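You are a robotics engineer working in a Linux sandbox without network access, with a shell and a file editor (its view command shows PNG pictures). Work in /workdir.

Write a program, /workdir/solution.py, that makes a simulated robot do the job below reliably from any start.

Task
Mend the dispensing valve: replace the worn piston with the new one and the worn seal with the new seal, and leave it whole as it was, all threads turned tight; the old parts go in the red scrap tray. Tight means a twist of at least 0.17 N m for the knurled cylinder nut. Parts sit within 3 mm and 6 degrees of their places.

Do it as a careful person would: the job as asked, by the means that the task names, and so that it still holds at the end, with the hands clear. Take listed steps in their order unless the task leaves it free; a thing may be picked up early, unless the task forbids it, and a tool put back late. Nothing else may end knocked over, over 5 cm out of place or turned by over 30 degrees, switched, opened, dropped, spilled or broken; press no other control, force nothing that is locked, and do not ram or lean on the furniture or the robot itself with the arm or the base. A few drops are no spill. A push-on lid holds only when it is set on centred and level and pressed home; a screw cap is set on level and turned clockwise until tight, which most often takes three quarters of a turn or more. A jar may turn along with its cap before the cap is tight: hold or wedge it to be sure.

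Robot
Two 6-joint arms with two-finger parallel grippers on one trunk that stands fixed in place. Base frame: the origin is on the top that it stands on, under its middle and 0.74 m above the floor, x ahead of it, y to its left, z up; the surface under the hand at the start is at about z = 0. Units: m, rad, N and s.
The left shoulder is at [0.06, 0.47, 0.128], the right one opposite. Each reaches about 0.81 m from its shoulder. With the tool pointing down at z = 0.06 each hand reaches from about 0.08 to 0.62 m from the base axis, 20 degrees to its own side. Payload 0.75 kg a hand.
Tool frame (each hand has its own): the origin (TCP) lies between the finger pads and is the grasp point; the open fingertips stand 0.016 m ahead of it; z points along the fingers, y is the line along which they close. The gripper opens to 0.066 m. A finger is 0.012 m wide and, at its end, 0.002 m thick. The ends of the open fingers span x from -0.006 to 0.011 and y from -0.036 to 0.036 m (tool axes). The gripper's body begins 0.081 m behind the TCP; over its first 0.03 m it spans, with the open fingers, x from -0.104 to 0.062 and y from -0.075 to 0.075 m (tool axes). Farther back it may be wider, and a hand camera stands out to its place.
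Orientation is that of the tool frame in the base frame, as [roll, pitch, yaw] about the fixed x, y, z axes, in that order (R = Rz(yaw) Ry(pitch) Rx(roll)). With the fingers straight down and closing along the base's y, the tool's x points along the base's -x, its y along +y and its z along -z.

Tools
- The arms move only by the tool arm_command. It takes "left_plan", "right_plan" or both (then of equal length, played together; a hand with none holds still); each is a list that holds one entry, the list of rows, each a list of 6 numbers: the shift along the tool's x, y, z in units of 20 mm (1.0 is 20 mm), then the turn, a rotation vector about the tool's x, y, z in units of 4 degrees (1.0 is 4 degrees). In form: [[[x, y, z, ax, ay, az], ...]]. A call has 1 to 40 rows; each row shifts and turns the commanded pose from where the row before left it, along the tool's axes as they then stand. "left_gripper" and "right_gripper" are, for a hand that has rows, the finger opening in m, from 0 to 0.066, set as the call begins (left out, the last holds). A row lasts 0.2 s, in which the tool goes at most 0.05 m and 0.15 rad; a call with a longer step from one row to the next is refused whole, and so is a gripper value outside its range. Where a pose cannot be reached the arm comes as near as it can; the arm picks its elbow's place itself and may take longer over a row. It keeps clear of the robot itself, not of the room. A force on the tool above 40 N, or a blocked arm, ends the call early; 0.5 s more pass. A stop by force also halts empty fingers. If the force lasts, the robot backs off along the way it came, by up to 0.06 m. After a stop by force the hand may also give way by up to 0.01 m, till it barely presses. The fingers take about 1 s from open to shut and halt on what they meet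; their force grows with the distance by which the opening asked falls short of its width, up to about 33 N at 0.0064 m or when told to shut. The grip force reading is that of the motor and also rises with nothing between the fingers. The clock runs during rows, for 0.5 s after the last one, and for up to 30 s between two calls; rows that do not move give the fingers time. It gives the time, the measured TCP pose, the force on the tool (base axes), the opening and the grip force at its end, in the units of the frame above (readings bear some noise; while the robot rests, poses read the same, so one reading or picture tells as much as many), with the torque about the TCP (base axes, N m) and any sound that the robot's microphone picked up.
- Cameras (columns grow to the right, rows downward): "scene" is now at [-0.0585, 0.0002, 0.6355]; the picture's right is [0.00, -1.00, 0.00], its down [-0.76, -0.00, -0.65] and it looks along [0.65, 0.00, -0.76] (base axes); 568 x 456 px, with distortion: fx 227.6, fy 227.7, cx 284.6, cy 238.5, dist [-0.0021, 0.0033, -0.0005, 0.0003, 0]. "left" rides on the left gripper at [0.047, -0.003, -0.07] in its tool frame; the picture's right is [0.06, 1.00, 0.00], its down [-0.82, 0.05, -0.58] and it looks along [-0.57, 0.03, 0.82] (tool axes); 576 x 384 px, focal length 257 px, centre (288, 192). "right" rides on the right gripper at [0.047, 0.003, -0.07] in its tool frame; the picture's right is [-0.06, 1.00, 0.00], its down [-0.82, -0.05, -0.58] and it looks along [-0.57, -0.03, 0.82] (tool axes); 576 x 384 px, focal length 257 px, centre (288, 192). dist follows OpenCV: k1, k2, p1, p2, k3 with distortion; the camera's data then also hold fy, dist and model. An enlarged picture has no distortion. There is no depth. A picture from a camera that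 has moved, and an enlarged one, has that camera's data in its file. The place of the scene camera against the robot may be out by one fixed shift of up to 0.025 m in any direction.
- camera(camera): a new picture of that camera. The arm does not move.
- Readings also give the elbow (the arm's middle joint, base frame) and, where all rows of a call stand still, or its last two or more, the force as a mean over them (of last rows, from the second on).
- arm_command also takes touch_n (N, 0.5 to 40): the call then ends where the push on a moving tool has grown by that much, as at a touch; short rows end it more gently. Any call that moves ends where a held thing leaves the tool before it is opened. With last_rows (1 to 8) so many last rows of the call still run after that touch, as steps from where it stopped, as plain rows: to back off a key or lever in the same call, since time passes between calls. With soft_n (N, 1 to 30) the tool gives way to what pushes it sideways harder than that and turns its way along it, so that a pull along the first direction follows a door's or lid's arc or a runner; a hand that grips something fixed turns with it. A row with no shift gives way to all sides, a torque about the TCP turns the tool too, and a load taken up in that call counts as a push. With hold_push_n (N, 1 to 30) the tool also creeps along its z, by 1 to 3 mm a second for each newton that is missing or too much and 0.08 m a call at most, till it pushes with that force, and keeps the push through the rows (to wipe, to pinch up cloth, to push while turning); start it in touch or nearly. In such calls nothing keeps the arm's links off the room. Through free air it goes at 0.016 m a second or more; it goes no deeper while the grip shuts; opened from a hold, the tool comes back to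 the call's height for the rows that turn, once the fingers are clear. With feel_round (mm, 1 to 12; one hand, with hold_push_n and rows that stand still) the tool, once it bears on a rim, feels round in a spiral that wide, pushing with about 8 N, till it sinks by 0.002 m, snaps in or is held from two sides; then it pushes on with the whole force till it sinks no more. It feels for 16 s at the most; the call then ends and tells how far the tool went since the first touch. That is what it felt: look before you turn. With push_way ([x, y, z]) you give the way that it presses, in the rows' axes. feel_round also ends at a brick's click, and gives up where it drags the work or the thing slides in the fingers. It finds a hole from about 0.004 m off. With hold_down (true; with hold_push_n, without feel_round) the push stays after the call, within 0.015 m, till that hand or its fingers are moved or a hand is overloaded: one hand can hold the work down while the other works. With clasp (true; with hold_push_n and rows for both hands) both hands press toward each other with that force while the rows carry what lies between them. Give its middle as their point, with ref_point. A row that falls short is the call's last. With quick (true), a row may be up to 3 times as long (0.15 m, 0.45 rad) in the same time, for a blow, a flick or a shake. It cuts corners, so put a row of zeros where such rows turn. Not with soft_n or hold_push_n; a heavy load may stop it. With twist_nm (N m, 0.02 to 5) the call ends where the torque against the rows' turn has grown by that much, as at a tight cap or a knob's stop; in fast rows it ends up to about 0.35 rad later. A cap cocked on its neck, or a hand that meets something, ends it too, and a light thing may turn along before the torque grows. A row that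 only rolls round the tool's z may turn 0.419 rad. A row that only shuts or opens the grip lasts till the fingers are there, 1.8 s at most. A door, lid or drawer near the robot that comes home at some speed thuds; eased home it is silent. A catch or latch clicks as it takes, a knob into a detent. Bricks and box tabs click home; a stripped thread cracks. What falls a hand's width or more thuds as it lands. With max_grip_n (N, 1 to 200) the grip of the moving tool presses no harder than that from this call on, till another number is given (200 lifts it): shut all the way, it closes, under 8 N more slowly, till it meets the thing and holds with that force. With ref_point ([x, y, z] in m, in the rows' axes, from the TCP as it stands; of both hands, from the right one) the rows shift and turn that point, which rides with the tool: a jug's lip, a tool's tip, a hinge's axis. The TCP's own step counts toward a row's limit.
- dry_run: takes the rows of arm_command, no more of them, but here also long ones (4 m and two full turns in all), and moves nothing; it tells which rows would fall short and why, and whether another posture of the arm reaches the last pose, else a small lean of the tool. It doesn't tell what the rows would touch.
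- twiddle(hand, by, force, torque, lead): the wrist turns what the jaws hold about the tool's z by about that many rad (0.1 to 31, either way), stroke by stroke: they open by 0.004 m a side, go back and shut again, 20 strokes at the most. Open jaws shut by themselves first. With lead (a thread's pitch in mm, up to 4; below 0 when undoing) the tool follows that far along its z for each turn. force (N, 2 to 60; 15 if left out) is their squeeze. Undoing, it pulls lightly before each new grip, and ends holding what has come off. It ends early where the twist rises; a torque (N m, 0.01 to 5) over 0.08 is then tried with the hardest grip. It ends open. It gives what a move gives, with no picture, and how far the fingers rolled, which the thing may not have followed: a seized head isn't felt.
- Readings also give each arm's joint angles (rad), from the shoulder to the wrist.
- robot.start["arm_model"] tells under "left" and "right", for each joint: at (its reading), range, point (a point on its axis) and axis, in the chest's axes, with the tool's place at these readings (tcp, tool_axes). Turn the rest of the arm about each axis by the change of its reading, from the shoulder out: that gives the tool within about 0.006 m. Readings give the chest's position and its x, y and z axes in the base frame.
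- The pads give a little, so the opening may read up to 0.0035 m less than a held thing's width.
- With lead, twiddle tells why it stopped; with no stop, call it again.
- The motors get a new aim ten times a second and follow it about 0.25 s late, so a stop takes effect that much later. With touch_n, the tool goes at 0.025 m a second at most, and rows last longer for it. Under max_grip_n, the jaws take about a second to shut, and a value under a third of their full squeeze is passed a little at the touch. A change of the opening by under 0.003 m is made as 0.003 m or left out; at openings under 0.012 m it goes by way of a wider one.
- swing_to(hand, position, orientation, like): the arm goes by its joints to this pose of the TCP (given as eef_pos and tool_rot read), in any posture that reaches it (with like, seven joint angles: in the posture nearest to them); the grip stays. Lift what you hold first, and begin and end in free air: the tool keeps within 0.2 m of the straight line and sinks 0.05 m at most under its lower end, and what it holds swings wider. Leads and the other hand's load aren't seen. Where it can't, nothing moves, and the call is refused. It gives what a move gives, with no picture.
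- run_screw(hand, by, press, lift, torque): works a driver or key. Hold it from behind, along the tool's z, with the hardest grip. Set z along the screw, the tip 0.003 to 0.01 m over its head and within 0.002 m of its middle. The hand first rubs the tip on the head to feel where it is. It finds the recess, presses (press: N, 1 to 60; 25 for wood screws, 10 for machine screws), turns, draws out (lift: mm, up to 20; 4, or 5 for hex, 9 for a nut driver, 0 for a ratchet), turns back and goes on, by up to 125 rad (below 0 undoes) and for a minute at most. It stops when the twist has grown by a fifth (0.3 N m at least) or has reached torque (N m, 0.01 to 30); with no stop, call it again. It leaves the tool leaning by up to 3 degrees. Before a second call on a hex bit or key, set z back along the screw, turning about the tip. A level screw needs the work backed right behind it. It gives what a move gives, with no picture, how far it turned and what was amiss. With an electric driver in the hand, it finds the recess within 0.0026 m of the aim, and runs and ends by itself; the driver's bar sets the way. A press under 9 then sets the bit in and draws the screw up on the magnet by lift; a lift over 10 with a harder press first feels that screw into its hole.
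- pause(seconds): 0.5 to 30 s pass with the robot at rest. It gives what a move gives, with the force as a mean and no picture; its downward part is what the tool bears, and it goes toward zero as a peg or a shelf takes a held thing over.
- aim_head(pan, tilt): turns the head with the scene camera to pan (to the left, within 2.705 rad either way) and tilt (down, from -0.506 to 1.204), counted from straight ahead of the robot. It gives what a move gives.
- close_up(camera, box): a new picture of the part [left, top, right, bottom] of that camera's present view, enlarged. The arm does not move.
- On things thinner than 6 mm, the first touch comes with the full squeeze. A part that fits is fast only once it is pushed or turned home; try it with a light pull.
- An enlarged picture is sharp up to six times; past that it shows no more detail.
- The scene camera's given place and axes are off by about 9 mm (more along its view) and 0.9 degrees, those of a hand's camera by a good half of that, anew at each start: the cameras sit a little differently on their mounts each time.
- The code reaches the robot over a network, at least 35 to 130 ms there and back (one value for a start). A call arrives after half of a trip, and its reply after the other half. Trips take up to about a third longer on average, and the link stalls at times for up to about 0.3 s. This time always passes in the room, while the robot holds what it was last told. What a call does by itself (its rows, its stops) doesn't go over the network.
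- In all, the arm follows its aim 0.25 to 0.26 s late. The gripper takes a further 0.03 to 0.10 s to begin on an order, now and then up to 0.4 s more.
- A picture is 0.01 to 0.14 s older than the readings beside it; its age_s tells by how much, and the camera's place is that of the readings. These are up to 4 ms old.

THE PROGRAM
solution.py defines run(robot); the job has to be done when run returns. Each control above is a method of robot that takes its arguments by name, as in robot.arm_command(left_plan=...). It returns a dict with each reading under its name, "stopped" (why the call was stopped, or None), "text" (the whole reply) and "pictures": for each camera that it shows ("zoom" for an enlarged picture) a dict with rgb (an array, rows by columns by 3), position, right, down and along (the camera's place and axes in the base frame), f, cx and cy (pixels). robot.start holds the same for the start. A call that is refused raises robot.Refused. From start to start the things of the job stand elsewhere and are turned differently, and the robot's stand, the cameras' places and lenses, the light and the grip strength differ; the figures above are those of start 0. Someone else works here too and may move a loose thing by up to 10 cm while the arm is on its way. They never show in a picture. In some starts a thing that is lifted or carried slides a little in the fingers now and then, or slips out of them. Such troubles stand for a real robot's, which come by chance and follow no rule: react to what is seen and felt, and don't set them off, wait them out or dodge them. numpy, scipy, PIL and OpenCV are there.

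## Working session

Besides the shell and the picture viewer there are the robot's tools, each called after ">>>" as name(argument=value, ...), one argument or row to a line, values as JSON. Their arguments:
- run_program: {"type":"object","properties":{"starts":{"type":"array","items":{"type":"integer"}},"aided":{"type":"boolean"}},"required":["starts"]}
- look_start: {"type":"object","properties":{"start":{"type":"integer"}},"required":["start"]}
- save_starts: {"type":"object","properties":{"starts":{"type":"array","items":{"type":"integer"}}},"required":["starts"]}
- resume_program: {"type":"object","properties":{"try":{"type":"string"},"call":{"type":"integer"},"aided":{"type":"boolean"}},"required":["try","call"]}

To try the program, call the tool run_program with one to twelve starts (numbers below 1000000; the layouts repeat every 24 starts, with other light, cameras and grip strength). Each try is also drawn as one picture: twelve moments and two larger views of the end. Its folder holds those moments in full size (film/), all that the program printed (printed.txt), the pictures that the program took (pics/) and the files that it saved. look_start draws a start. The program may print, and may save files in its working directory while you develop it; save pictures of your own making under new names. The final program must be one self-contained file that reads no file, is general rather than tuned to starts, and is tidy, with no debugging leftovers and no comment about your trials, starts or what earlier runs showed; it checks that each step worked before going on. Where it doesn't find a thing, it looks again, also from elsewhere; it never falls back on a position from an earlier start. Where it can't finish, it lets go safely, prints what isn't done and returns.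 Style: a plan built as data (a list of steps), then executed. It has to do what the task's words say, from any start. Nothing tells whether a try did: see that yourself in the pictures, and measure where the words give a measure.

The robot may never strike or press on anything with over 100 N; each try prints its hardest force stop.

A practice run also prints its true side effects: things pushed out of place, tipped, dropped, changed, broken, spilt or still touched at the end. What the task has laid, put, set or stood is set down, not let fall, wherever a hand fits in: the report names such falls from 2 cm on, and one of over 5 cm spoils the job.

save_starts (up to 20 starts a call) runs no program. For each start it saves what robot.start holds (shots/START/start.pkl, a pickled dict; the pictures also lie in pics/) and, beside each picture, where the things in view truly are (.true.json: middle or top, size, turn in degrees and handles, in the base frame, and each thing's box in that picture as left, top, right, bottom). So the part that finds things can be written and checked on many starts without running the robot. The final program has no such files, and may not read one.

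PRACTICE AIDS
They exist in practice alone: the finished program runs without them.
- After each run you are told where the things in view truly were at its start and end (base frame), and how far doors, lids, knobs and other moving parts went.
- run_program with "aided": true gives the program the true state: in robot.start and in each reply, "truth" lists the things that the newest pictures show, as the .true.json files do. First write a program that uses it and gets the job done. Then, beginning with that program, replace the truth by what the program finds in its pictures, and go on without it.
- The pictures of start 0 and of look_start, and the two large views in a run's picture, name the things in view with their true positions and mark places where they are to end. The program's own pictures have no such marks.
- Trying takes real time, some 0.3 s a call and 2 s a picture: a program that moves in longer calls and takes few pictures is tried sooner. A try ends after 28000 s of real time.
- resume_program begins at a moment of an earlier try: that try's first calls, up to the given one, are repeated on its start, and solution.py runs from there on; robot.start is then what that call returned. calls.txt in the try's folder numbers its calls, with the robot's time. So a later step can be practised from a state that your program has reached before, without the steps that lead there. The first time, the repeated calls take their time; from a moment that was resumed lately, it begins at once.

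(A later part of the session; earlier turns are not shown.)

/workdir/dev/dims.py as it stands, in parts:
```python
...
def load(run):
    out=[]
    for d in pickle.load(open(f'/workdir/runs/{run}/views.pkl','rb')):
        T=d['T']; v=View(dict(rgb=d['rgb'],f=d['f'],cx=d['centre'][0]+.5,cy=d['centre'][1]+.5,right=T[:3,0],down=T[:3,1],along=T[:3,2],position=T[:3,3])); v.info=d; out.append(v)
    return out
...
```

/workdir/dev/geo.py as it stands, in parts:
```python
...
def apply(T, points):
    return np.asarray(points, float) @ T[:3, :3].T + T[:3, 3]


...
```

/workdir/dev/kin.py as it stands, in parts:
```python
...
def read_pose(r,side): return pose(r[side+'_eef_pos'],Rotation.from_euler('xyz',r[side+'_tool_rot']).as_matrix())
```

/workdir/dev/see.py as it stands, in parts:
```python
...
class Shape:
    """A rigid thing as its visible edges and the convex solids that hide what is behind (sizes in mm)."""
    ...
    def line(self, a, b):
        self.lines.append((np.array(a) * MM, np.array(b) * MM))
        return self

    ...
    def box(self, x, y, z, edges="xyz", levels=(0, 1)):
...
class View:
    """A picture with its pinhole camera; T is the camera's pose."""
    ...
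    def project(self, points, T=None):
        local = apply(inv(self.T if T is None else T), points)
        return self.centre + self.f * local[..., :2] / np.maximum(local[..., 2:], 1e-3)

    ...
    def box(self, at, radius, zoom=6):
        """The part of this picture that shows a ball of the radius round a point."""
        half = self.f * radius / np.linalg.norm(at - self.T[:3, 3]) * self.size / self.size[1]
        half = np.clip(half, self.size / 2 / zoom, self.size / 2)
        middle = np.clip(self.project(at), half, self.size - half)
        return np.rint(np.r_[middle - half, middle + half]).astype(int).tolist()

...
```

```bash
cd /workdir/dev; cat e3.py e5.py e6.py dims.py; cat ../shots/18/pics/*scene.true.json | head -c 5000; ls ../shots/18 ../shots/18/pics; ls ../runs/016_start1 | head -50; nproc; free -g
```

```text
class W: pass
def run(robot):
    if STATE: robot,w=restore(robot,STATE)
    else: robot,w=Recorder(robot),None
    try: go(robot,w)
    finally: dump(); robot.save()
def look(w,A,tag,search=0,at=None,radius=0.06,learn=True):
    v=A.picture(at,radius); T0=v.T; scr=[(hand_shape(A.width),A.tool)]
    m=register(v,list(w.things.values()),scr,search,*([(0.02,0.05),(5,4,3,2,1.5,1,0.6,0.4)] if search>0.01 else []))
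    log(tag,len(_log)+1,'share %.2f n %d'%(m.share,m.count),'tcp innovation',gap(T0@inv(A.mount),v.T@inv(A.mount))*1000)
    keep(tag,v,list(w.things.values()),[(hand_shape(A.width),v.T@inv(A.mount))],side=A.side,width=A.width,mount=A.mount,names=list(w.things),T0=T0)
    if m.share>0.6 and learn: A.learn(v.T,m.information)
def show(A,goal,tag): log(tag,'t %.0f miss'%A.reply['clock'],gap(goal,A.tool)*1000,'q6 %.2f'%A.q[5],'w',A.width,A.reply['stopped'],'F',A.reply[A.side+'_ft_force'],A.reply[A.side+'_ft_torque'],A.reply[A.side+'_gripper_force'],A.reply.get('sound',''))
def aim(at,yaw,tilt,dist):
    Rt=down(yaw)@rot(EY*tilt); return pose(np.array(at)-Rt[:,2]*dist-Rt[:,0]*0.015,Rt)
def setup(robot):
    w=W()
    T={t['name']:t for t in robot.start['truth']}
    V=pose(np.array(T['blue air cylinder']['centre'])*[1,1,0])
    L,R=w.L,w.R=Arm(robot,'left'),Arm(robot,'right'); L.valve=R.valve=V
    w.things={'stand':(STAND,np.eye(4)),'cyl':(CYLINDER,pose([0,0,.072])),'n1':(NUT,pose([0,.029,.124])),'n2':(NUT,pose([0,-.029,.124])),'holder':(HOLDER,pose([.1,-.135,0]))}
    for A,p,yaw in ((L,[-.1,.2,.2],-1.2),(R,[-.1,-.3,.2],1.0)):
        g=pose(p,down(yaw)); A.swing(g); show(A,g,'swing')
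        m=A.find_mount(); log('mount',m.share,m.count,m.numbers*1000)
    for k,(yaw,tilt) in enumerate(((-1.0,-0.5),(0,-0.3),(-1.8,-0.3))):
        g=aim([0,0,.07],yaw,tilt,0.16); L.move(g); show(L,g,'view'); look(w,L,'L',0.04 if k==0 else 0.008)
    g=pose([0,.029,.17],down(-1.0)); L.move(g); show(L,g,'over'); look(w,L,'L',0.005)
    g=aim([0,0,.07],1.0,-0.9,0.22); R.move(g); show(R,g,'Rview'); look(w,R,'R',0.04)
    return w
def unscrew(w,name,y,spot):
    L,R=w.L,w.R
    L.grip(0.031)
    g=pose([0,y,.165],down(-1.0)); L.move(g); show(L,g,'over'); look(w,L,'L')
    L.roll(-2.9-L.q[5]) ; Rt=swing(L.tool[:3,2],-EZ)@L.tool[:3,:3]
    g=pose([0,y,.155],Rt); L.settle(g,0.0012,2); show(L,g,'over'); look(w,L,'L')
    g=pose([0,y,.1425],Rt); L.settle(g,0.0012,2); show(L,g,'down'); look(w,L,'L')
    del w.things[name]
    for k in range(9):
        L.grip(0.0); show(L,g,'shut')
        L.roll(2.9-L.q[5]); show(L,g,'turned')
        before=L.tool
        if k>3: L.move(moved(before,EZ*0.005),pace=0.003,free=False); show(L,g,'pulled')
        if L.tool[2,3]-before[2,3]>0.003: break
        L.grip(0.029); L.roll(-2.9-L.q[5]) ; show(L,g,'back')
        g=pose([0,y,before[2,3]],Rt); L.settle(g,0.0012,2); show(L,g,'again')
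    L.move(moved(L.tool,EZ*0.025),pace=0.005); look(w,R,'Rz',at=np.array([0,y,.145]),radius=0.03)
    L.roll(-L.q[5]); look(w,L,'L'); look(w,L,'Lz',at=apply(L.tool,[0,0,.01]),radius=0.02,learn=False)
    Rt=down(-1.0)
    L.move(pose([*spot,.17],Rt),pose([*spot,.03],Rt)); g=pose([*spot,.016],Rt); L.move(g,pace=0.004,free=False); show(L,g,'set')
    L.grip(0.035); L.move(pose([*spot,.05],Rt),pace=0.01); look(w,L,'parked',learn=False); L.move(pose([*spot,.17],Rt))

def survey(w,tag,z,radius=0.04):
    L,R=w.L,w.R
    L.grip(0.066)
    for yaw,tilt,d in ((-1.57,-0.0,0.09),(-1.0,-0.5,0.12),(-0.2,-0.6,0.12),(-0.4,-1.0,0.13),(-1.9,-0.8,0.13)):
        g=aim([0,0,z],yaw,tilt,d+max(0,0.1-z))
        try: L.move(g)
        except Trouble: log('unreachable',yaw,tilt); continue
        look(w,L,tag,0.004); look(w,L,tag+'z',at=np.array([0,0,z]),radius=radius,learn=False)
    look(w,R,tag+'R',at=np.array([0,0,z]),radius=radius,learn=False)
    L.move(pose([0,0,.19],down(-1.2)))
def go(robot,w):
    L,R=w.L,w.R
    unscrew(w,'n2',-.029,(-.14,.09)); checkpoint(robot,'n2',w)
    Rt=down(-np.pi/2); L.grip(0.062)
    g=pose([0,0,.16],Rt); L.move(moved(g,EZ*.02),g); look(w,L,'L'); look(w,L,'Lz',at=np.array([0,0.02,.124]),radius=0.03,learn=False)
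    g=pose([0,0,.115],Rt); L.move(g,pace=0.01); L.settle(g,0.001,2); show(L,g,'cyl'); look(w,L,'L')
    L.grip(0); show(L,g,'shut'); look(w,L,'L'); del w.things['cyl']
    for z in (.125,.15,.2):
        g=pose([0,0,z],Rt); L.move(g,pace=0.005,free=z>.19); show(L,g,'lift'); look(w,L,'L',learn=False); look(w,R,'Rz',at=np.array([0,0,.12]),radius=0.06)
    L.move(pose([.1,.12,.2],Rt),pose([.1,.12,.06],Rt)); g=pose([.1,.12,.041],Rt); show(L,g,'pre'); L.move(g,pace=0.004,free=False); show(L,g,'set')
    L.grip(0.064); L.move(pose([.1,.12,.10],Rt),pace=0.01); look(w,L,'parked',learn=False); L.move(pose([.1,.12,.19],Rt))
    survey(w,'all',0.1); checkpoint(robot,'cyl',w)
class W: pass
def run(robot):
    if STATE: robot,w=restore(robot,STATE)
    else: robot,w=Recorder(robot),None
    try: go(robot,w)
    finally: dump(); robot.save()
def look(w,A,tag,search=0,at=None,radius=0.06,learn=True):
    v=A.picture(at,radius); T0=v.T; scr=[(hand_shape(A.width),A.tool)]
    m=register(v,list(w.things.values()),scr,search,*([(0.02,0.05),(5,4,3,2,1.5,1,0.6,0.4)] if search>0.01 else []))
    log(tag,len(_log)+1,'share %.2f n %d'%(m.share,m.count),'tcp innovation',gap(T0@inv(A.mount),v.T@inv(A.mount))*1000)
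    keep(tag,v,list(w.things.values()),[(hand_shape(A.width),v.T@inv(A.mount))],side=A.side,width=A.width,mount=A.mount,names=list(w.things),T0=T0)
    if m.share>0.6 and learn: A.learn(v.T,m.information)
def show(A,goal,tag): log(tag,'t %.0f miss'%A.reply['clock'],gap(goal,A.tool)*1000,'q6 %.2f'%A.q[5],'w',A.width,A.reply['stopped'],'F',A.reply[A.side+'_ft_force'],A.reply[A.side+'_ft_torque'],A.reply[A.side+'_gripper_force'],A.reply.get('sound',''))
def aim(at,yaw,tilt,dist):
    Rt=down(yaw)@rot(EY*tilt); return pose(np.array(at)-Rt[:,2]*dist-Rt[:,0]*0.015,Rt)
def setup(robot):
    w=W()
    T={t['name']:t for t in robot.start['truth']}
    V=pose(np.array(T['blue air cylinder']['centre'])*[1,1,0])
    L,R=w.L,w.R=Arm(robot,'left'),Arm(robot,'right'); L.valve=R.valve=V
    w.things={'stand':(STAND,np.eye(4)),'cyl':(CYLINDER,pose([0,0,.072])),'n1':(NUT,pose([0,.029,.124])),'n2':(NUT,pose([0,-.029,.124])),'holder':(HOLDER,pose([.1,-.135,0]))}
    for A,p,yaw in ((L,[-.1,.2,.2],-1.2),(R,[-.1,-.3,.2],1.0)):
        g=pose(p,down(yaw)); A.swing(g); show(A,g,'swing')
        m=A.find_mount(); log('mount',m.share,m.count,m.numbers*1000)
    for k,(yaw,tilt) in enumerate(((-1.0,-0.5),(0,-0.3),(-1.8,-0.3))):
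        g=aim([0,0,.07],yaw,tilt,0.16); L.move(g); show(L,g,'view'); look(w,L,'L',0.04 if k==0 else 0.008)
    g=pose([0,.029,.17],down(-1.0)); L.move(g); show(L,g,'over'); look(w,L,'L',0.005)
    g=aim([0,0,.07],1.0,-0.9,0.22); R.move(g); show(R,g,'Rview'); look(w,R,'R',0.04)
    return w
def survey(w,tag,z,radius=0.04):
    L,R=w.L,w.R
    L.grip(0.066)
    for yaw,tilt,d in ((-1.57,-0.0,0.09),(-1.0,-0.5,0.12),(-0.2,-0.6,0.12),(-0.4,-1.0,0.13),(-1.9,-0.8,0.13)):
        g=aim([0,0,z],yaw,tilt,d+max(0,0.1-z))
        try: L.move(g)
        except Trouble: log('unreachable',yaw,tilt); continue
        look(w,L,tag,0.004); look(w,L,tag+'z',at=np.array([0,0,z]),radius=radius,learn=False)
    look(w,R,tag+'R',at=np.array([0,0,z]),radius=radius,learn=False)
    L.move(pose([0,0,.19],down(-1.2)))

def lay(w,spot,z,Rt,wide):
    L=w.L
    L.move(pose([*spot,L.tool[2,3]],Rt),pose([*spot,z+.012],Rt)); g=pose([*spot,z-.002],Rt); L.move(g,pace=0.004,free=False); show(L,g,'set')
    L.grip(wide); L.move(pose([*spot,z+.05],Rt),pace=0.01); look(w,L,'parked',learn=False); L.move(pose([*spot,.19],Rt))
def take(w,name,z,wide,up,**kw):
    L,R=w.L,w.R; Rt=down(-np.pi/2); L.grip(wide)
    g=pose([0,0,z+.03],Rt); L.move(pose([0,0,.19],Rt),g); look(w,L,'L')
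    g=pose([0,0,z],Rt); L.move(g,pace=0.008); show(L,g,name); log('trimmed',L.trim(np.zeros(3),g[:3,3])); show(L,g,name); look(w,L,'L'); look(w,R,'Rz',at=np.array([0,0,z]),radius=0.04)
    L.grip(0,**kw); show(L,g,'shut'); del w.things[name]; look(w,L,'Lz',at=apply(L.tool,[0,0,.01]),radius=0.025,learn=False)
    for dz in up:
        g=pose([0,0,z+dz],Rt); L.move(g,pace=0.005,free=False); show(L,g,'lift'); look(w,R,'Rz',at=np.array([0,0,z+dz/2]),radius=0.05)
    look(w,L,'Lz',at=apply(L.tool,[0,0,.01]),radius=0.025,learn=False);  look(w,R,'Rzz',at=apply(L.tool,[0,0,.025]),radius=0.035,learn=False)
def go(robot,w):
    L,R=w.L,w.R; Rt=down(-np.pi/2)
    w.things.update(studs=(STUDS,np.eye(4)),spring=(SPRING,pose([0,0,.098])),piston=(PISTON,pose([0,0,.05])),seal=(SEAL,pose([0,0,.062])))
    R.grip(0.066)
    take(w,'spring',.119,.032,(.01,.055)); lay(w,(-.10,.05),.021,Rt,.035)
    survey(w,'piston',0.095,0.03)
    take(w,'piston',.1015,.046,(.01,.025,.09)); checkpoint(robot,'oldpiston',w)
    lay(w,(0,.265),.0555,Rt,.046)
    survey(w,'seal',0.08,0.03)
    take(w,'seal',.0905,.032,(.01,.02,.035,.08)); lay(w,(0,.23),.0325,Rt,.035)
    survey(w,'bore',0.07,0.03); checkpoint(robot,'bare',w)
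def run(robot):
    T={t['name']:t for t in robot.start['truth']}; out={'truth':robot.start['truth']}
    V=np.array(T['blue air cylinder']['centre'])
    r=robot.aim_head(pan=float(np.arctan2(V[1]-0.03,V[0]+0.05)),tilt=1.05)
    r=robot.camera(camera='scene'); p=r['pictures']['scene']; out['wide']=dict(p); v=View(p)
    for t in r['truth']: T[t['name']]=t
    for n,rad in (('new seal',.05),('new piston',.05),('blue air cylinder',.11),('piston holder',.06),('red scrap tray',.1)):
        if n in T: out[n]=dict(robot.close_up(camera='scene',box=v.box(np.array(T[n]['centre']),rad))['pictures']['zoom'])
    out['truth']=T
    pickle.dump(out,open('scene.pkl','wb'))
"""dev: fit dimensions (and per-view camera poses) to saved views."""
from model import *
import pickle
np.set_printoptions(precision=2,suppress=True,linewidth=200)
def load(run):
    out=[]
    for d in pickle.load(open(f'/workdir/runs/{run}/views.pkl','rb')):
        T=d['T']; v=View(dict(rgb=d['rgb'],f=d['f'],cx=d['centre'][0]+.5,cy=d['centre'][1]+.5,right=T[:3,0],down=T[:3,1],along=T[:3,2],position=T[:3,3])); v.info=d; out.append(v)
    return out
def draw(view, things, others=(), scale=1, spacing=4):
    im=cv2.resize(view.rgb[:,:,::-1],None,fx=scale,fy=scale,interpolation=cv2.INTER_CUBIC)
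    for i,(shape,T) in enumerate(things):
        p,w,_=view.outline(shape,T,[t for j,t in enumerate(things) if j!=i]+list(others),spacing)
        for u in view.project(apply(T,p)):
            u=(u+0.5)*scale-0.5
            cv2.circle(im,(int(round(u[0]*16)),int(round(u[1]*16))),12,[(0,0,255),(255,0,255),(255,255,0)][i%3],-1,cv2.LINE_AA,4)
    return im
def adjust(views,make,P,reaches=(1.5,1,0.7,0.5,0.35,0.3),cams=(0.001,0.005),sig=2.0,screens=lambda v:()):
    """make(P)-> list of (shape,T)."""
    names=list(P); P0=dict(P); P=dict(P); n=len(names); T0=[v.T for v in views]
    for reach in reaches:
        things=make(P); pert=[make({**P,k:P[k]+1e-3}) for k in names]
        H=np.zeros((n+6*len(views),)*2); g=np.zeros(len(H)); tot=[]
        for iv,v in enumerate(views):
            for it,(shape,T) in enumerate(things):
                eye=apply(inv(T),v.T[:3,3]); sp=4*np.linalg.norm(eye-shape.middle())/v.f
                pts,ways,_=shape.samples(eye,sp); vis,_,_=v.outline(shape,T,[t for j,t in enumerate(things) if j!=it]+list(screens(v)),4)
                S={p.tobytes() for p in vis}; keep=np.array([p.tobytes() in S for p in pts])
                if keep.sum()<3: continue
                W=apply(T,pts[keep]); px,nr=v.normals(W,ways[keep]@T[:3,:3].T)
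                scale=v.f/np.linalg.norm(W.mean(0)-v.T[:3,3]); span=max(reach*MM*scale,1.5)
                off,wt=v.edges(px,nr,span); J=np.zeros((len(px),len(H)))
                for k,th in enumerate(pert):
                    s2,T2=th[it]; p2=s2.samples(apply(inv(T2),v.T[:3,3]),sp)[0]
                    if len(p2)==len(pts): J[:,k]=np.sum((v.project(apply(T2,p2[keep]))-px)*nr,1)/1e-3
                for k in range(6): J[:,n+6*iv+k]=np.sum((v.project(W,nudged(v.T,np.eye(6)[k]*1e-6))-px)*nr,1)/1e-6
                w=wt/(1+(3*off/span)**2); H+=J.T@(w[:,None]*J); g+=J.T@(w*off); tot+=list((wt>0)&(np.abs(off)<max(.7,.25*MM*scale)))
        pr=np.r_[np.full(n,sig),np.tile(np.repeat(cams,3),len(views))]**-2
        x0=np.r_[[P[k]-P0[k] for k in names],np.concatenate([gap(a,v.T) for a,v in zip(T0,views)])]
        C=np.linalg.inv(H+np.diag(pr)); x=C@(g-pr*x0)
        for k,d in zip(names,x): P[k]+=d
        for iv,v in enumerate(views): v.T=nudged(v.T,x[n+6*iv:n+6*iv+6])
    print('share %.2f'%np.mean(tot),', '.join('%s %.2f(%.2f)'%(k,P[k],C[i,i]**.5) for i,k in enumerate(names)))
    return P
{"time_s": 0.0, "things": [{"name": "new seal", "centre": [0.343, 0.169, 0.011], "size": [0.021, 0.021, 0.022], "yaw": -150.0, "tilt": 0, "foot_top_z": [0.0, 0.022], "box": [239, 204, 249, 216]}, {"name": "new piston", "centre": [0.484, -0.095, 0.029], "size": [0.033, 0.033, 0.058], "yaw": 29.0, "tilt": 0, "foot_top_z": [0.0, 0.058], "box": [343, 165, 356, 181]}, {"name": "blue air cylinder", "centre": [0.3, 0.05, 0.098], "size": [0.076, 0.048, 0.052], "yaw": -90.0, "tilt": 0, "foot_top_z": [0.072, 0.124], "box": [268, 191, 306, 225]}, {"name": "knurled cylinder nut", "centre": [0.3, 0.079, 0.131], "size": [0.021, 0.021, 0.014], "yaw": -90.0, "tilt": 0, "foot_top_z": [0.124, 0.138], "box":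 [269, 191, 279, 202]}, {"name": "knurled cylinder nut", "centre": [0.3, 0.021, 0.131], "size": [0.021, 0.021, 0.014], "yaw": -90.0, "tilt": 0, "foot_top_z": [0.124, 0.138], "box": [296, 195, 306, 206]}, {"name": "scrap", "top": [0.3, 0.315, 0.004], "size": [0.104, 0.134], "yaw": -90.0}, {"name": "red scrap tray", "centre": [0.3, 0.315, 0.014], "size": [0.11, 0.14, 0.028], "yaw": -90.0, "tilt": 0, "foot_top_z": [0.0, 0.028], "box": [155, 191, 212, 244]}, {"name": "valve leaflet", "centre": [0.524, 0.186, 0.133], "size": [0.42, 0.193, 0.265], "yaw": -85.0, "tilt": 0, "foot_top_z": [0.0, 0.265], "box": [150, 56, 335, 188]}, {"name": "black valve coil", "centre": [0.251, -0.385, 0.016], "size": [0.028, 0.055, 0.032], "yaw": -90.0, "tilt": 0, "foot_top_z": [0.0, 0.032], "box": [461, 252, 484, 280]}, {"name": "blue valve coil", "centre": [0.343, -0.385, 0.016], "size": [0.028, 0.055, 0.032], "yaw": -90.0, "tilt": 0, "foot_top_z": [0.0, 0.032], "box": [454, 218, 475, 245]}, {"name": "manifold bar", "centre": [0.272, -0.6, 0.035], "size": [0.292, 0.088, 0.069], "yaw": -90.0, "tilt": 0, "foot_top_z": [0.0, 0.069], "box": [495, 243, 584, 291]}, {"name": "knurled coil nut", "centre": [0.435, -0.466, 0.007], "size": [0.023, 0.023, 0.014], "yaw": -90.0, "tilt": 0, "foot_top_z": [0.0, 0.014], "box": [484, 202, 496, 212]}, {"name": "blue valve coil", "centre": [0.251, -0.323, 0.016], "size": [0.028, 0.055, 0.032], "yaw": -90.0, "tilt": 0, "foot_top_z": [0.0, 0.032], "box": [434, 249, 455, 277]}, {"name": "black valve coil", "centre": [0.343, -0.323, 0.016], "size": [0.028, 0.055, 0.032], "yaw": -90.0, "tilt": 0, "foot_top_z": [0.0, 0.032], "box": [429, 216, 448, 242]}, {"name": "knurled coil nut", "centre": [0.435, -0.408, 0.007], "size": [0.023, 0.023, 0.014], "yaw": -90.0, "tilt": 0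, "foot_top_z": [0.0, 0.014], "box": [461, 200, 473, 209]}, {"name": "knurled coil nut", "centre": [0.435, -0.35, 0.007], "size": [0.023, 0.023, 0.014], "yaw": -90.0, "tilt": 0, "foot_top_z": [0.0, 0.014], "box": [438, 197, 449, 207]}]}../shots/18:
pics
start.pkl

../shots/18/pics:
000_left.json
000_left.png
000_left.true.json
000_right.json
000_right.png
000_right.true.json
000_scene.json
000_scene.png
000_scene.true.json
calls.pkl
calls.txt
ck_bare_310.pkl
ck_oldpiston_250.pkl
d001_L.jpg
d002_L.jpg
d003_Rz.jpg
d004_Lz.jpg
d005_Rz.jpg
d006_Rz.jpg
d007_Lz.jpg
d008_Rzz.jpg
d009_parked.jpg
d010_piston.jpg
d011_pistonz.jpg
d012_piston.jpg
d013_pistonz.jpg
d014_piston.jpg
d015_pistonz.jpg
d016_piston.jpg
d017_pistonz.jpg
d018_pistonR.jpg
d019_L.jpg
d020_L.jpg
d021_Rz.jpg
d022_Lz.jpg
d023_Rz.jpg
d024_Rz.jpg
d025_Rz.jpg
d026_Lz.jpg
d027_Rzz.jpg
d028_parked.jpg
d029_seal.jpg
d030_sealz.jpg
d031_seal.jpg
d032_sealz.jpg
d033_seal.jpg
d034_sealz.jpg
d035_seal.jpg
d036_sealz.jpg
d037_sealR.jpg
d038_L.jpg
d039_L.jpg
d040_Rz.jpg
d041_Lz.jpg
d042_Rz.jpg
d043_Rz.jpg
d044_Rz.jpg
d045_Rz.jpg
d046_Lz.jpg
2
               total        used        free      shared  buff/cache   available
Mem:               3           0           3           0           0           3
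Swap:              0           0           0
```

View /workdir/start0/pics/000_scene.png

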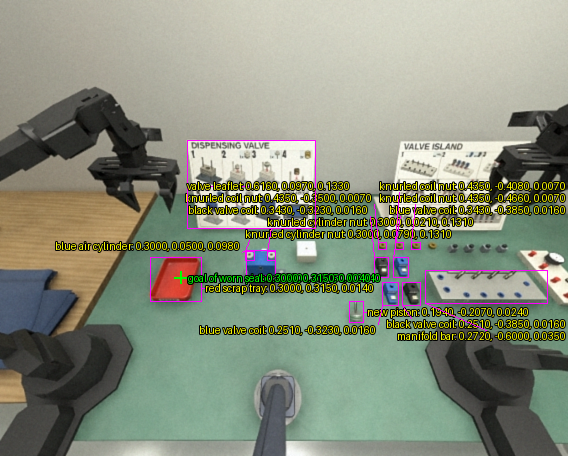

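```bash
cd /workdir/dev; cat > t10.py <<'E'
import pickle,cv2,numpy as np
rows=[]
for s in (0,5,6,9,13,18):
    d=pickle.load(open(f'../runs/017_start{s}/scene.pkl','rb'))
    ims=[]
    for k in ('wide','new seal','new piston','blue air cylinder'):
        ims.append(cv2.resize(np.asarray(d[k]['rgb'])[:,:,::-1],(400,320),interpolation=cv2.INTER_AREA) if k in d else np.zeros((320,400,3),np.uint8))
    rows.append(np.hstack(ims))
cv2.imwrite('../pics/a.png',np.vstack(rows[:3])); cv2.imwrite('../pics/b.png',np.vstack(rows[3:]))
import json
for s in range(24):
    T={}
    for c in ('scene','left','right'):
        for t in json.load(open(f'../shots/{s}/pics/000_{c}.true.json'))['things']: T[t['name']]=t
    V=np.array(T['blue air cylinder']['centre'])
    f=lambda n: (np.round((np.array(T[n]['centre'])-V*[1,1,0])*1000).astype(int).tolist(),T[n]['yaw'],T[n].get('tilt')) if n in T else None
    print(s,V[:2],'seal',f('new seal'),'pist',f('new piston'),'leaf',f('valve leaflet'))
E
python3 t10.py
```

```text
0 [0.3  0.05] seal ([100, 5, 11], -91.0, 0) pist ([-106, -257, 24], -102.0, 135) leaf ([316, 47, 133], -90.0, 0)
1 [0.3  0.05] seal ([159, -30, 11], -155.0, 0) pist ([-123, -138, 29], 90.0, 0) leaf ([306, 73, 133], -91.0, 0)
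2 [0.25 0.15] seal ([-88, -164, 11], 50.0, 0) pist ([-212, -7, 25], -120.0, 136) leaf ([313, 84, 133], -89.0, 0)
3 [0.3  0.05] seal ([29, -276, 11], -100.0, 0) pist ([72, 88, 29], -130.0, 0) leaf ([276, -64, 133], -93.0, 0)
4 [0.3  0.05] seal ([-40, -145, 11], -114.0, 0) pist ([-71, -60, 29], 167.0, 0) leaf ([299, 54, 133], -93.0, 0)
5 [0.3  0.05] seal ([-105, 41, 11], 108.0, 0) pist ([181, -157, 29], -14.0, 0) leaf ([250, 102, 133], -90.0, 0)
6 [0.3  0.05] seal ([112, 4, 11], 123.0, 0) pist ([-121, -100, 17], 34.0, 90) leaf ([266, -34, 133], -97.0, 0)
7 [0.3  0.05] seal ([-50, -231, 11], -167.0, 0) pist ([-111, -24, 29], -89.0, 0) leaf ([306, 76, 133], -93.0, 0)
8 [0.25 0.1 ] seal ([18, -110, 11], -147.0, 0) pist ([-45, -101, 29], -176.0, 0) leaf ([280, 59, 133], -80.0, 0)
9 [0.25 0.1 ] seal ([-28, 102, 11], 42.0, 0) pist ([25, -87, 24], 100.0, 135) leaf None
10 [0.3  0.05] seal ([108, -17, 11], 159.0, 0) pist ([2, -143, 29], 128.0, 0) leaf ([294, 10, 133], -94.0, 0)
11 [0.25 0.05] seal ([134, -67, 11], 65.0, 0) pist ([-132, -103, 25], -109.0, 136) leaf ([286, 119, 133], -92.0, 0)
12 [0.3  0.05] seal ([19, 128, 11], 51.0, 0) pist ([-66, -85, 29], -57.0, 0) leaf None
13 [0.3  0.15] seal ([-82, -261, 11], 100.0, 0) pist ([-126, -157, 25], -124.0, 136) leaf ([292, 154, 133], -90.0, 0)
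14 [0.3  0.05] seal ([72, 3, 11], -30.0, 0) pist ([-95, 66, 29], -44.0, 0) leaf ([264, 140, 133], -81.0, 0)
15 [0.3  0.05] seal ([-125, -27, 11], -150.0, 0) pist ([39, 136, 29], 77.0, 0) leaf ([239, 159, 133], -107.0, 0)
16 [0.3  0.05] seal ([-128, 112, 11], 121.0, 0) pist ([79, -44, 29], 32.0, 0) leaf ([264, 133, 133], -92.0, 0)
17 [0.3 0.1] seal ([-114, -18, 11], -135.0, 0) pist ([82, 55, 29], -78.0, 0) leaf None
18 [0.3  0.05] seal ([43, 119, 11], -150.0, 0) pist ([184, -145, 29], 29.0, 0) leaf ([224, 136, 133], -85.0, 0)
19 [0.25 0.1 ] seal ([28, -144, 11], 94.0, 0) pist ([45, -223, 29], -11.0, 0) leaf None
20 [0.3  0.05] seal ([-160, 13, 11], 96.0, 0) pist ([-36, 140, 25], -148.0, 136) leaf ([309, 161, 133], -88.0, 0)
21 [0.3  0.05] seal ([114, 68, 11], 157.0, 0) pist ([31, -199, 29], 60.0, 0) leaf ([299, 131, 133], -92.0, 0)
22 [0.3 0.1] seal ([27, -191, 11], -140.0, 0) pist ([31, -143, 29], -96.0, 0) leaf None
23 [0.25 0.1 ] seal ([-99, -24, 11], -48.0, 0) pist ([-75, -176, 25], -119.0, 136) leaf None
```

View /workdir/pics/a.png

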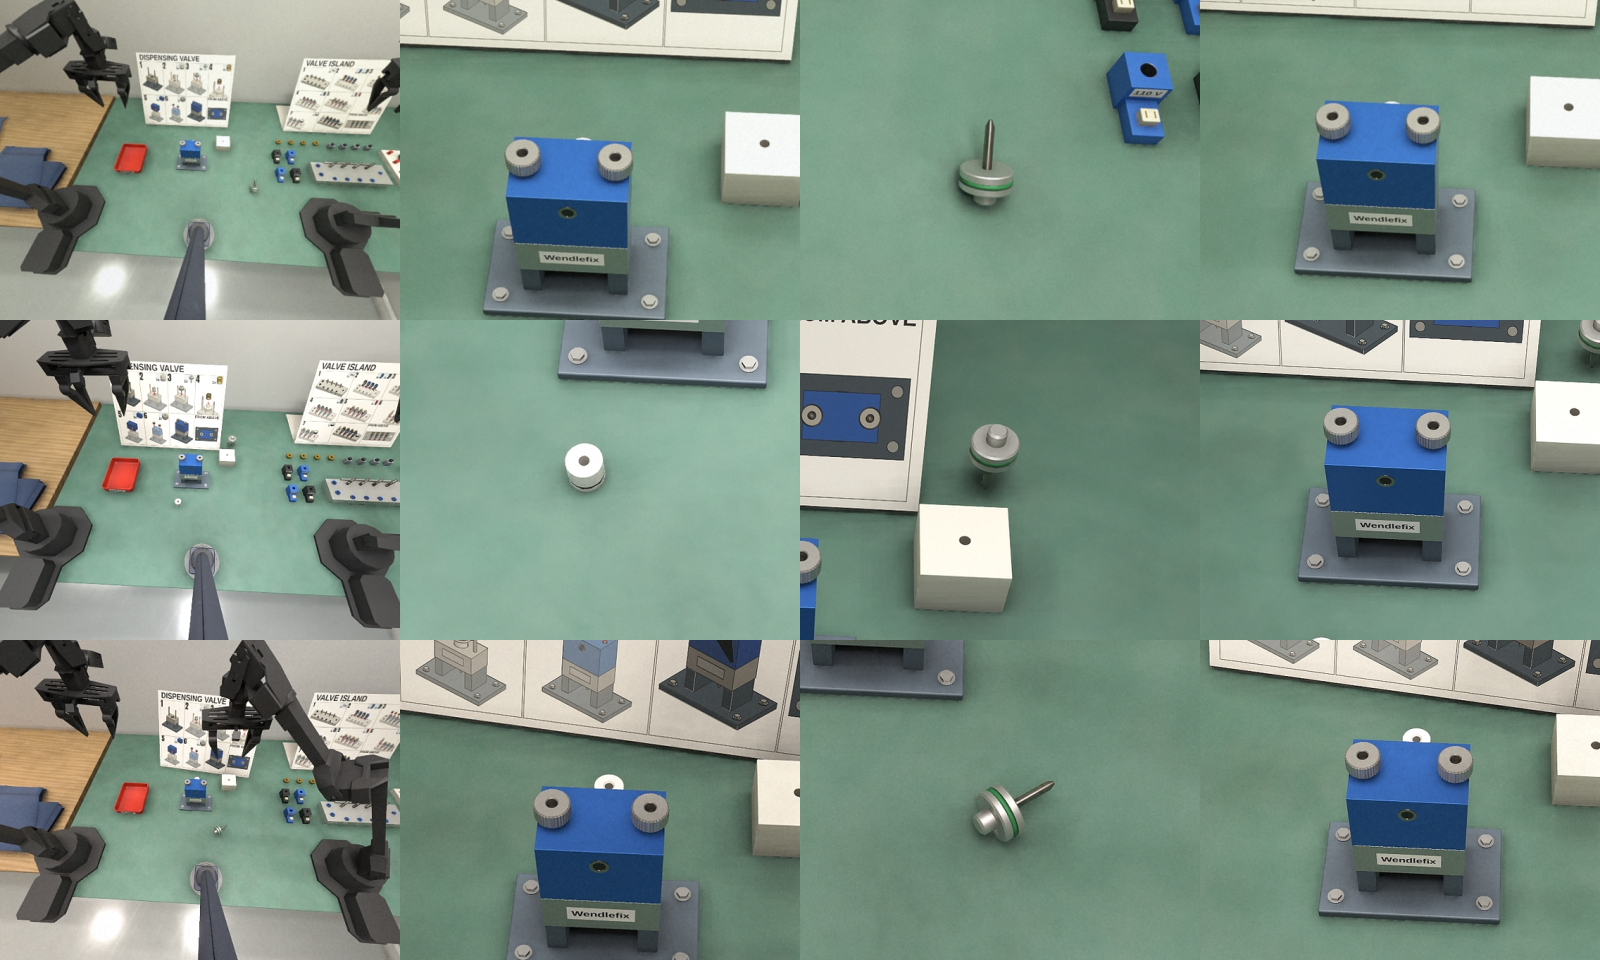

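View /workdir/pics/b.png

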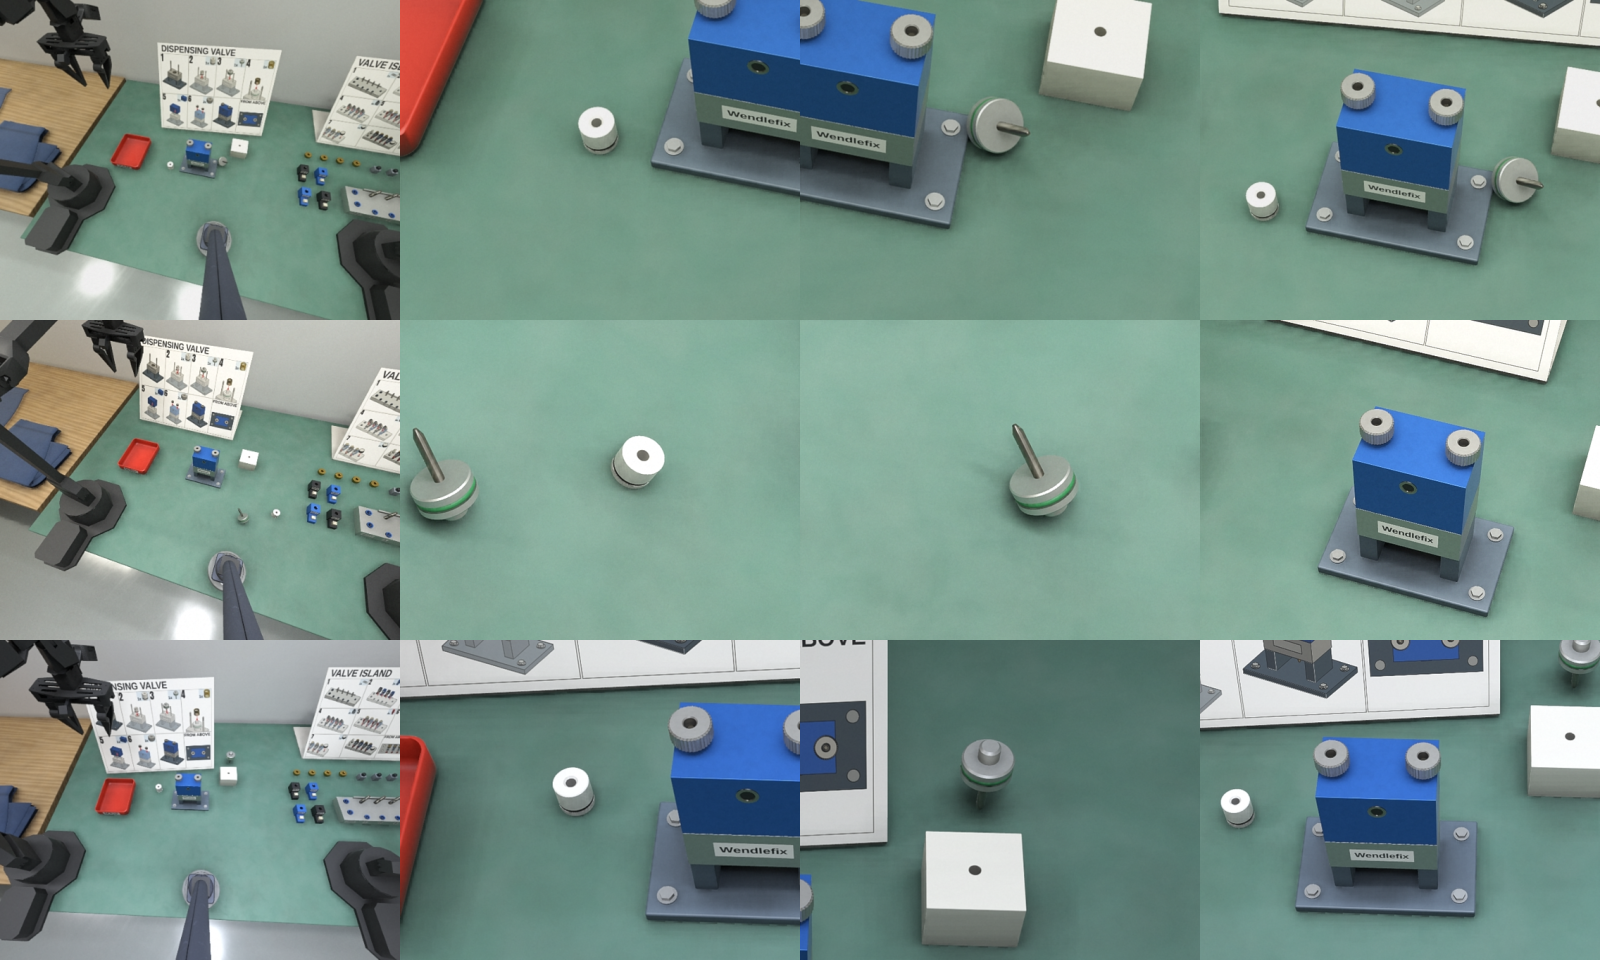

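```bash
cd /workdir/dev; cat > t11.py <<'E'
from dims import *
from kin import *
import pickle
boxes=[((-104,62),(-30,30),(-111,-81)),((-40,35),(-75,75),(-111,-81)),((30,64),(-22,22),(-90,-58)),((-50,50),(-50,50),(-240,-111))]
def wire(im,v,T,sc):
    for b,col in zip(boxes,[(0,0,255),(0,255,0),(255,255,0),(255,0,255)]):
        S=Shape().box(*b)
        for a,c in S.lines:
            p=(v.project(apply(T,[a,c]))+.5)*sc
            cv2.line(im,tuple(np.int32(p[0])),tuple(np.int32(p[1])),col,1,cv2.LINE_AA)
ims=[]
for s in (6,5,18):
    d=pickle.load(open(f'../runs/017_start{s}/scene.pkl','rb')); st=pickle.load(open(f'../shots/{s}/start.pkl','rb'))
    v=View(d['wide']); sc=3
    im=cv2.resize((255*(v.rgb[:,:,::-1]/255.)**0.5).astype(np.uint8),None,fx=sc,fy=sc,interpolation=cv2.INTER_CUBIC)
    for side in ('left','right'): wire(im,v,read_pose(st,side),sc)
    ims.append(im[:600])
cv2.imwrite('../pics/a.png',np.vstack(ims))
print(st['arm_model']['left'])
E
python3 t11.py
```

```text
{'at': [0.65502, -0.08203, 0.00017, 1.46136, -0.00017, 1.77133, 0.6545], 'range': [[-3.05433, 3.05433], [-1.81514, 1.22173], [0.0, 0.0], [0.03491, 3.10669], [-3.05433, 3.05433], [-1.8326, 2.19911], [-3.05433, 3.05433]], 'point': [[0.06, 0.47, -0.048], [0.06, 0.47, 0.0], [0.06, 0.47, 0.0], [0.0876, 0.4488, 0.3039], [0.2433, 0.3292, 0.3419], [0.3211, 0.2694, 0.361], [0.3204, 0.27, 0.2562]], 'axis': [[0.0, 0.0, -1.0], [0.6092, 0.793, 0.0], [0.0, 0.0, 0.0], [0.6092, 0.793, 0.0], [-0.7785, 0.5981, -0.1902], [0.6092, 0.793, 0.0001], [0.0072, -0.0057, 1.0]], 'slides': [False, False, False, False, False, False, False], 'tcp': [0.3198, 0.2705, 0.1612], 'tool_axes': [[-1.0, -0.0003, 0.0064], [-0.0003, 1.0, 0.0057], [-0.0064, 0.0057, -1.0]]}
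```

View /workdir/pics/a.png

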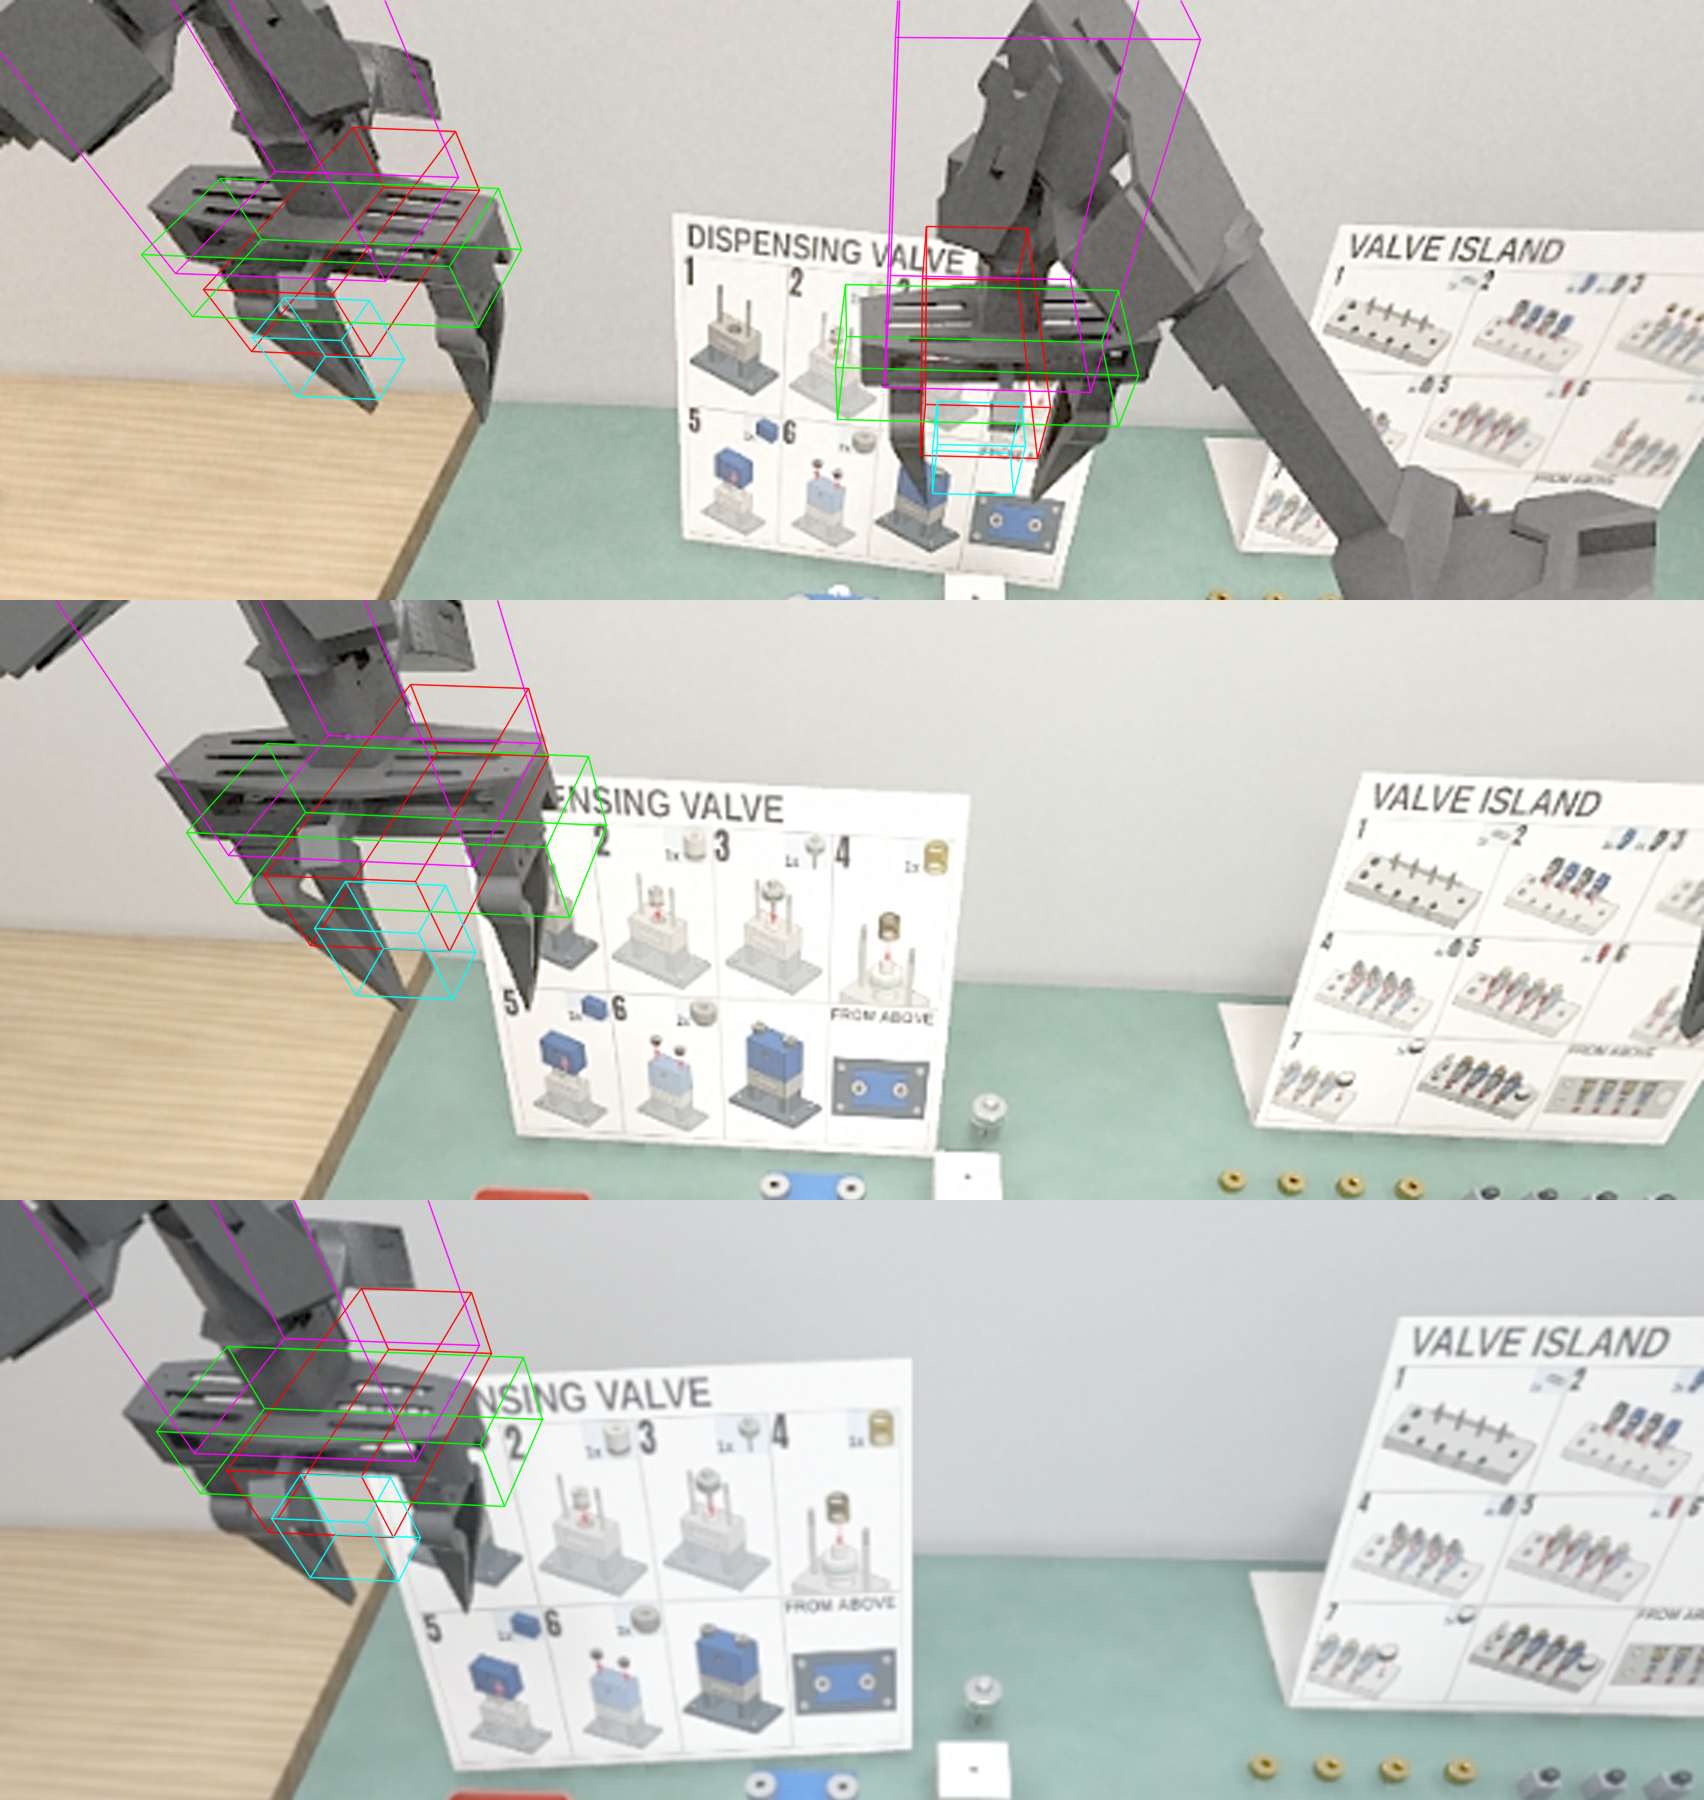

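```bash
cd /workdir/dev; cat > t12.py <<'E'
from dims import *
V=load('016_start1'); U=load('015_start1'); W=load('014_start1')
print([(i,v.info['tag']) for i,v in enumerate(U)])
print([(i,v.info['tag']) for i,v in enumerate(W)])
sel=[V[3],V[6],V[8],V[10],V[12],V[21],V[25],V[27],V[29],V[31],V[40],V[45]]
ims=[cv2.resize(v.rgb[:,:,::-1],(480,320),interpolation=cv2.INTER_AREA) for v in sel]
cv2.imwrite('../pics/a.png',np.vstack([np.hstack(ims[i:i+3]) for i in range(0,12,3)]))
E
python3 t12.py
```

```text
[(0, 'L'), (1, 'L'), (2, 'L'), (3, 'Rz'), (4, 'L'), (5, 'Lz'), (6, 'parked'), (7, 'L'), (8, 'Lz'), (9, 'L'), (10, 'L'), (11, 'L'), (12, 'Rz'), (13, 'L'), (14, 'Rz'), (15, 'L'), (16, 'Rz'), (17, 'parked'), (18, 'all'), (19, 'allz'), (20, 'all'), (21, 'allz'), (22, 'all'), (23, 'allz'), (24, 'all'), (25, 'allz'), (26, 'allR')]
[(0, 'L'), (1, 'L'), (2, 'L'), (3, 'L'), (4, 'R'), (5, 'L'), (6, 'L'), (7, 'L'), (8, 'Rz'), (9, 'Rz'), (10, 'Rz'), (11, 'Rz'), (12, 'Rz'), (13, 'Rz'), (14, 'Rz'), (15, 'Rz'), (16, 'L'), (17, 'Lz'), (18, 'parked')]
```

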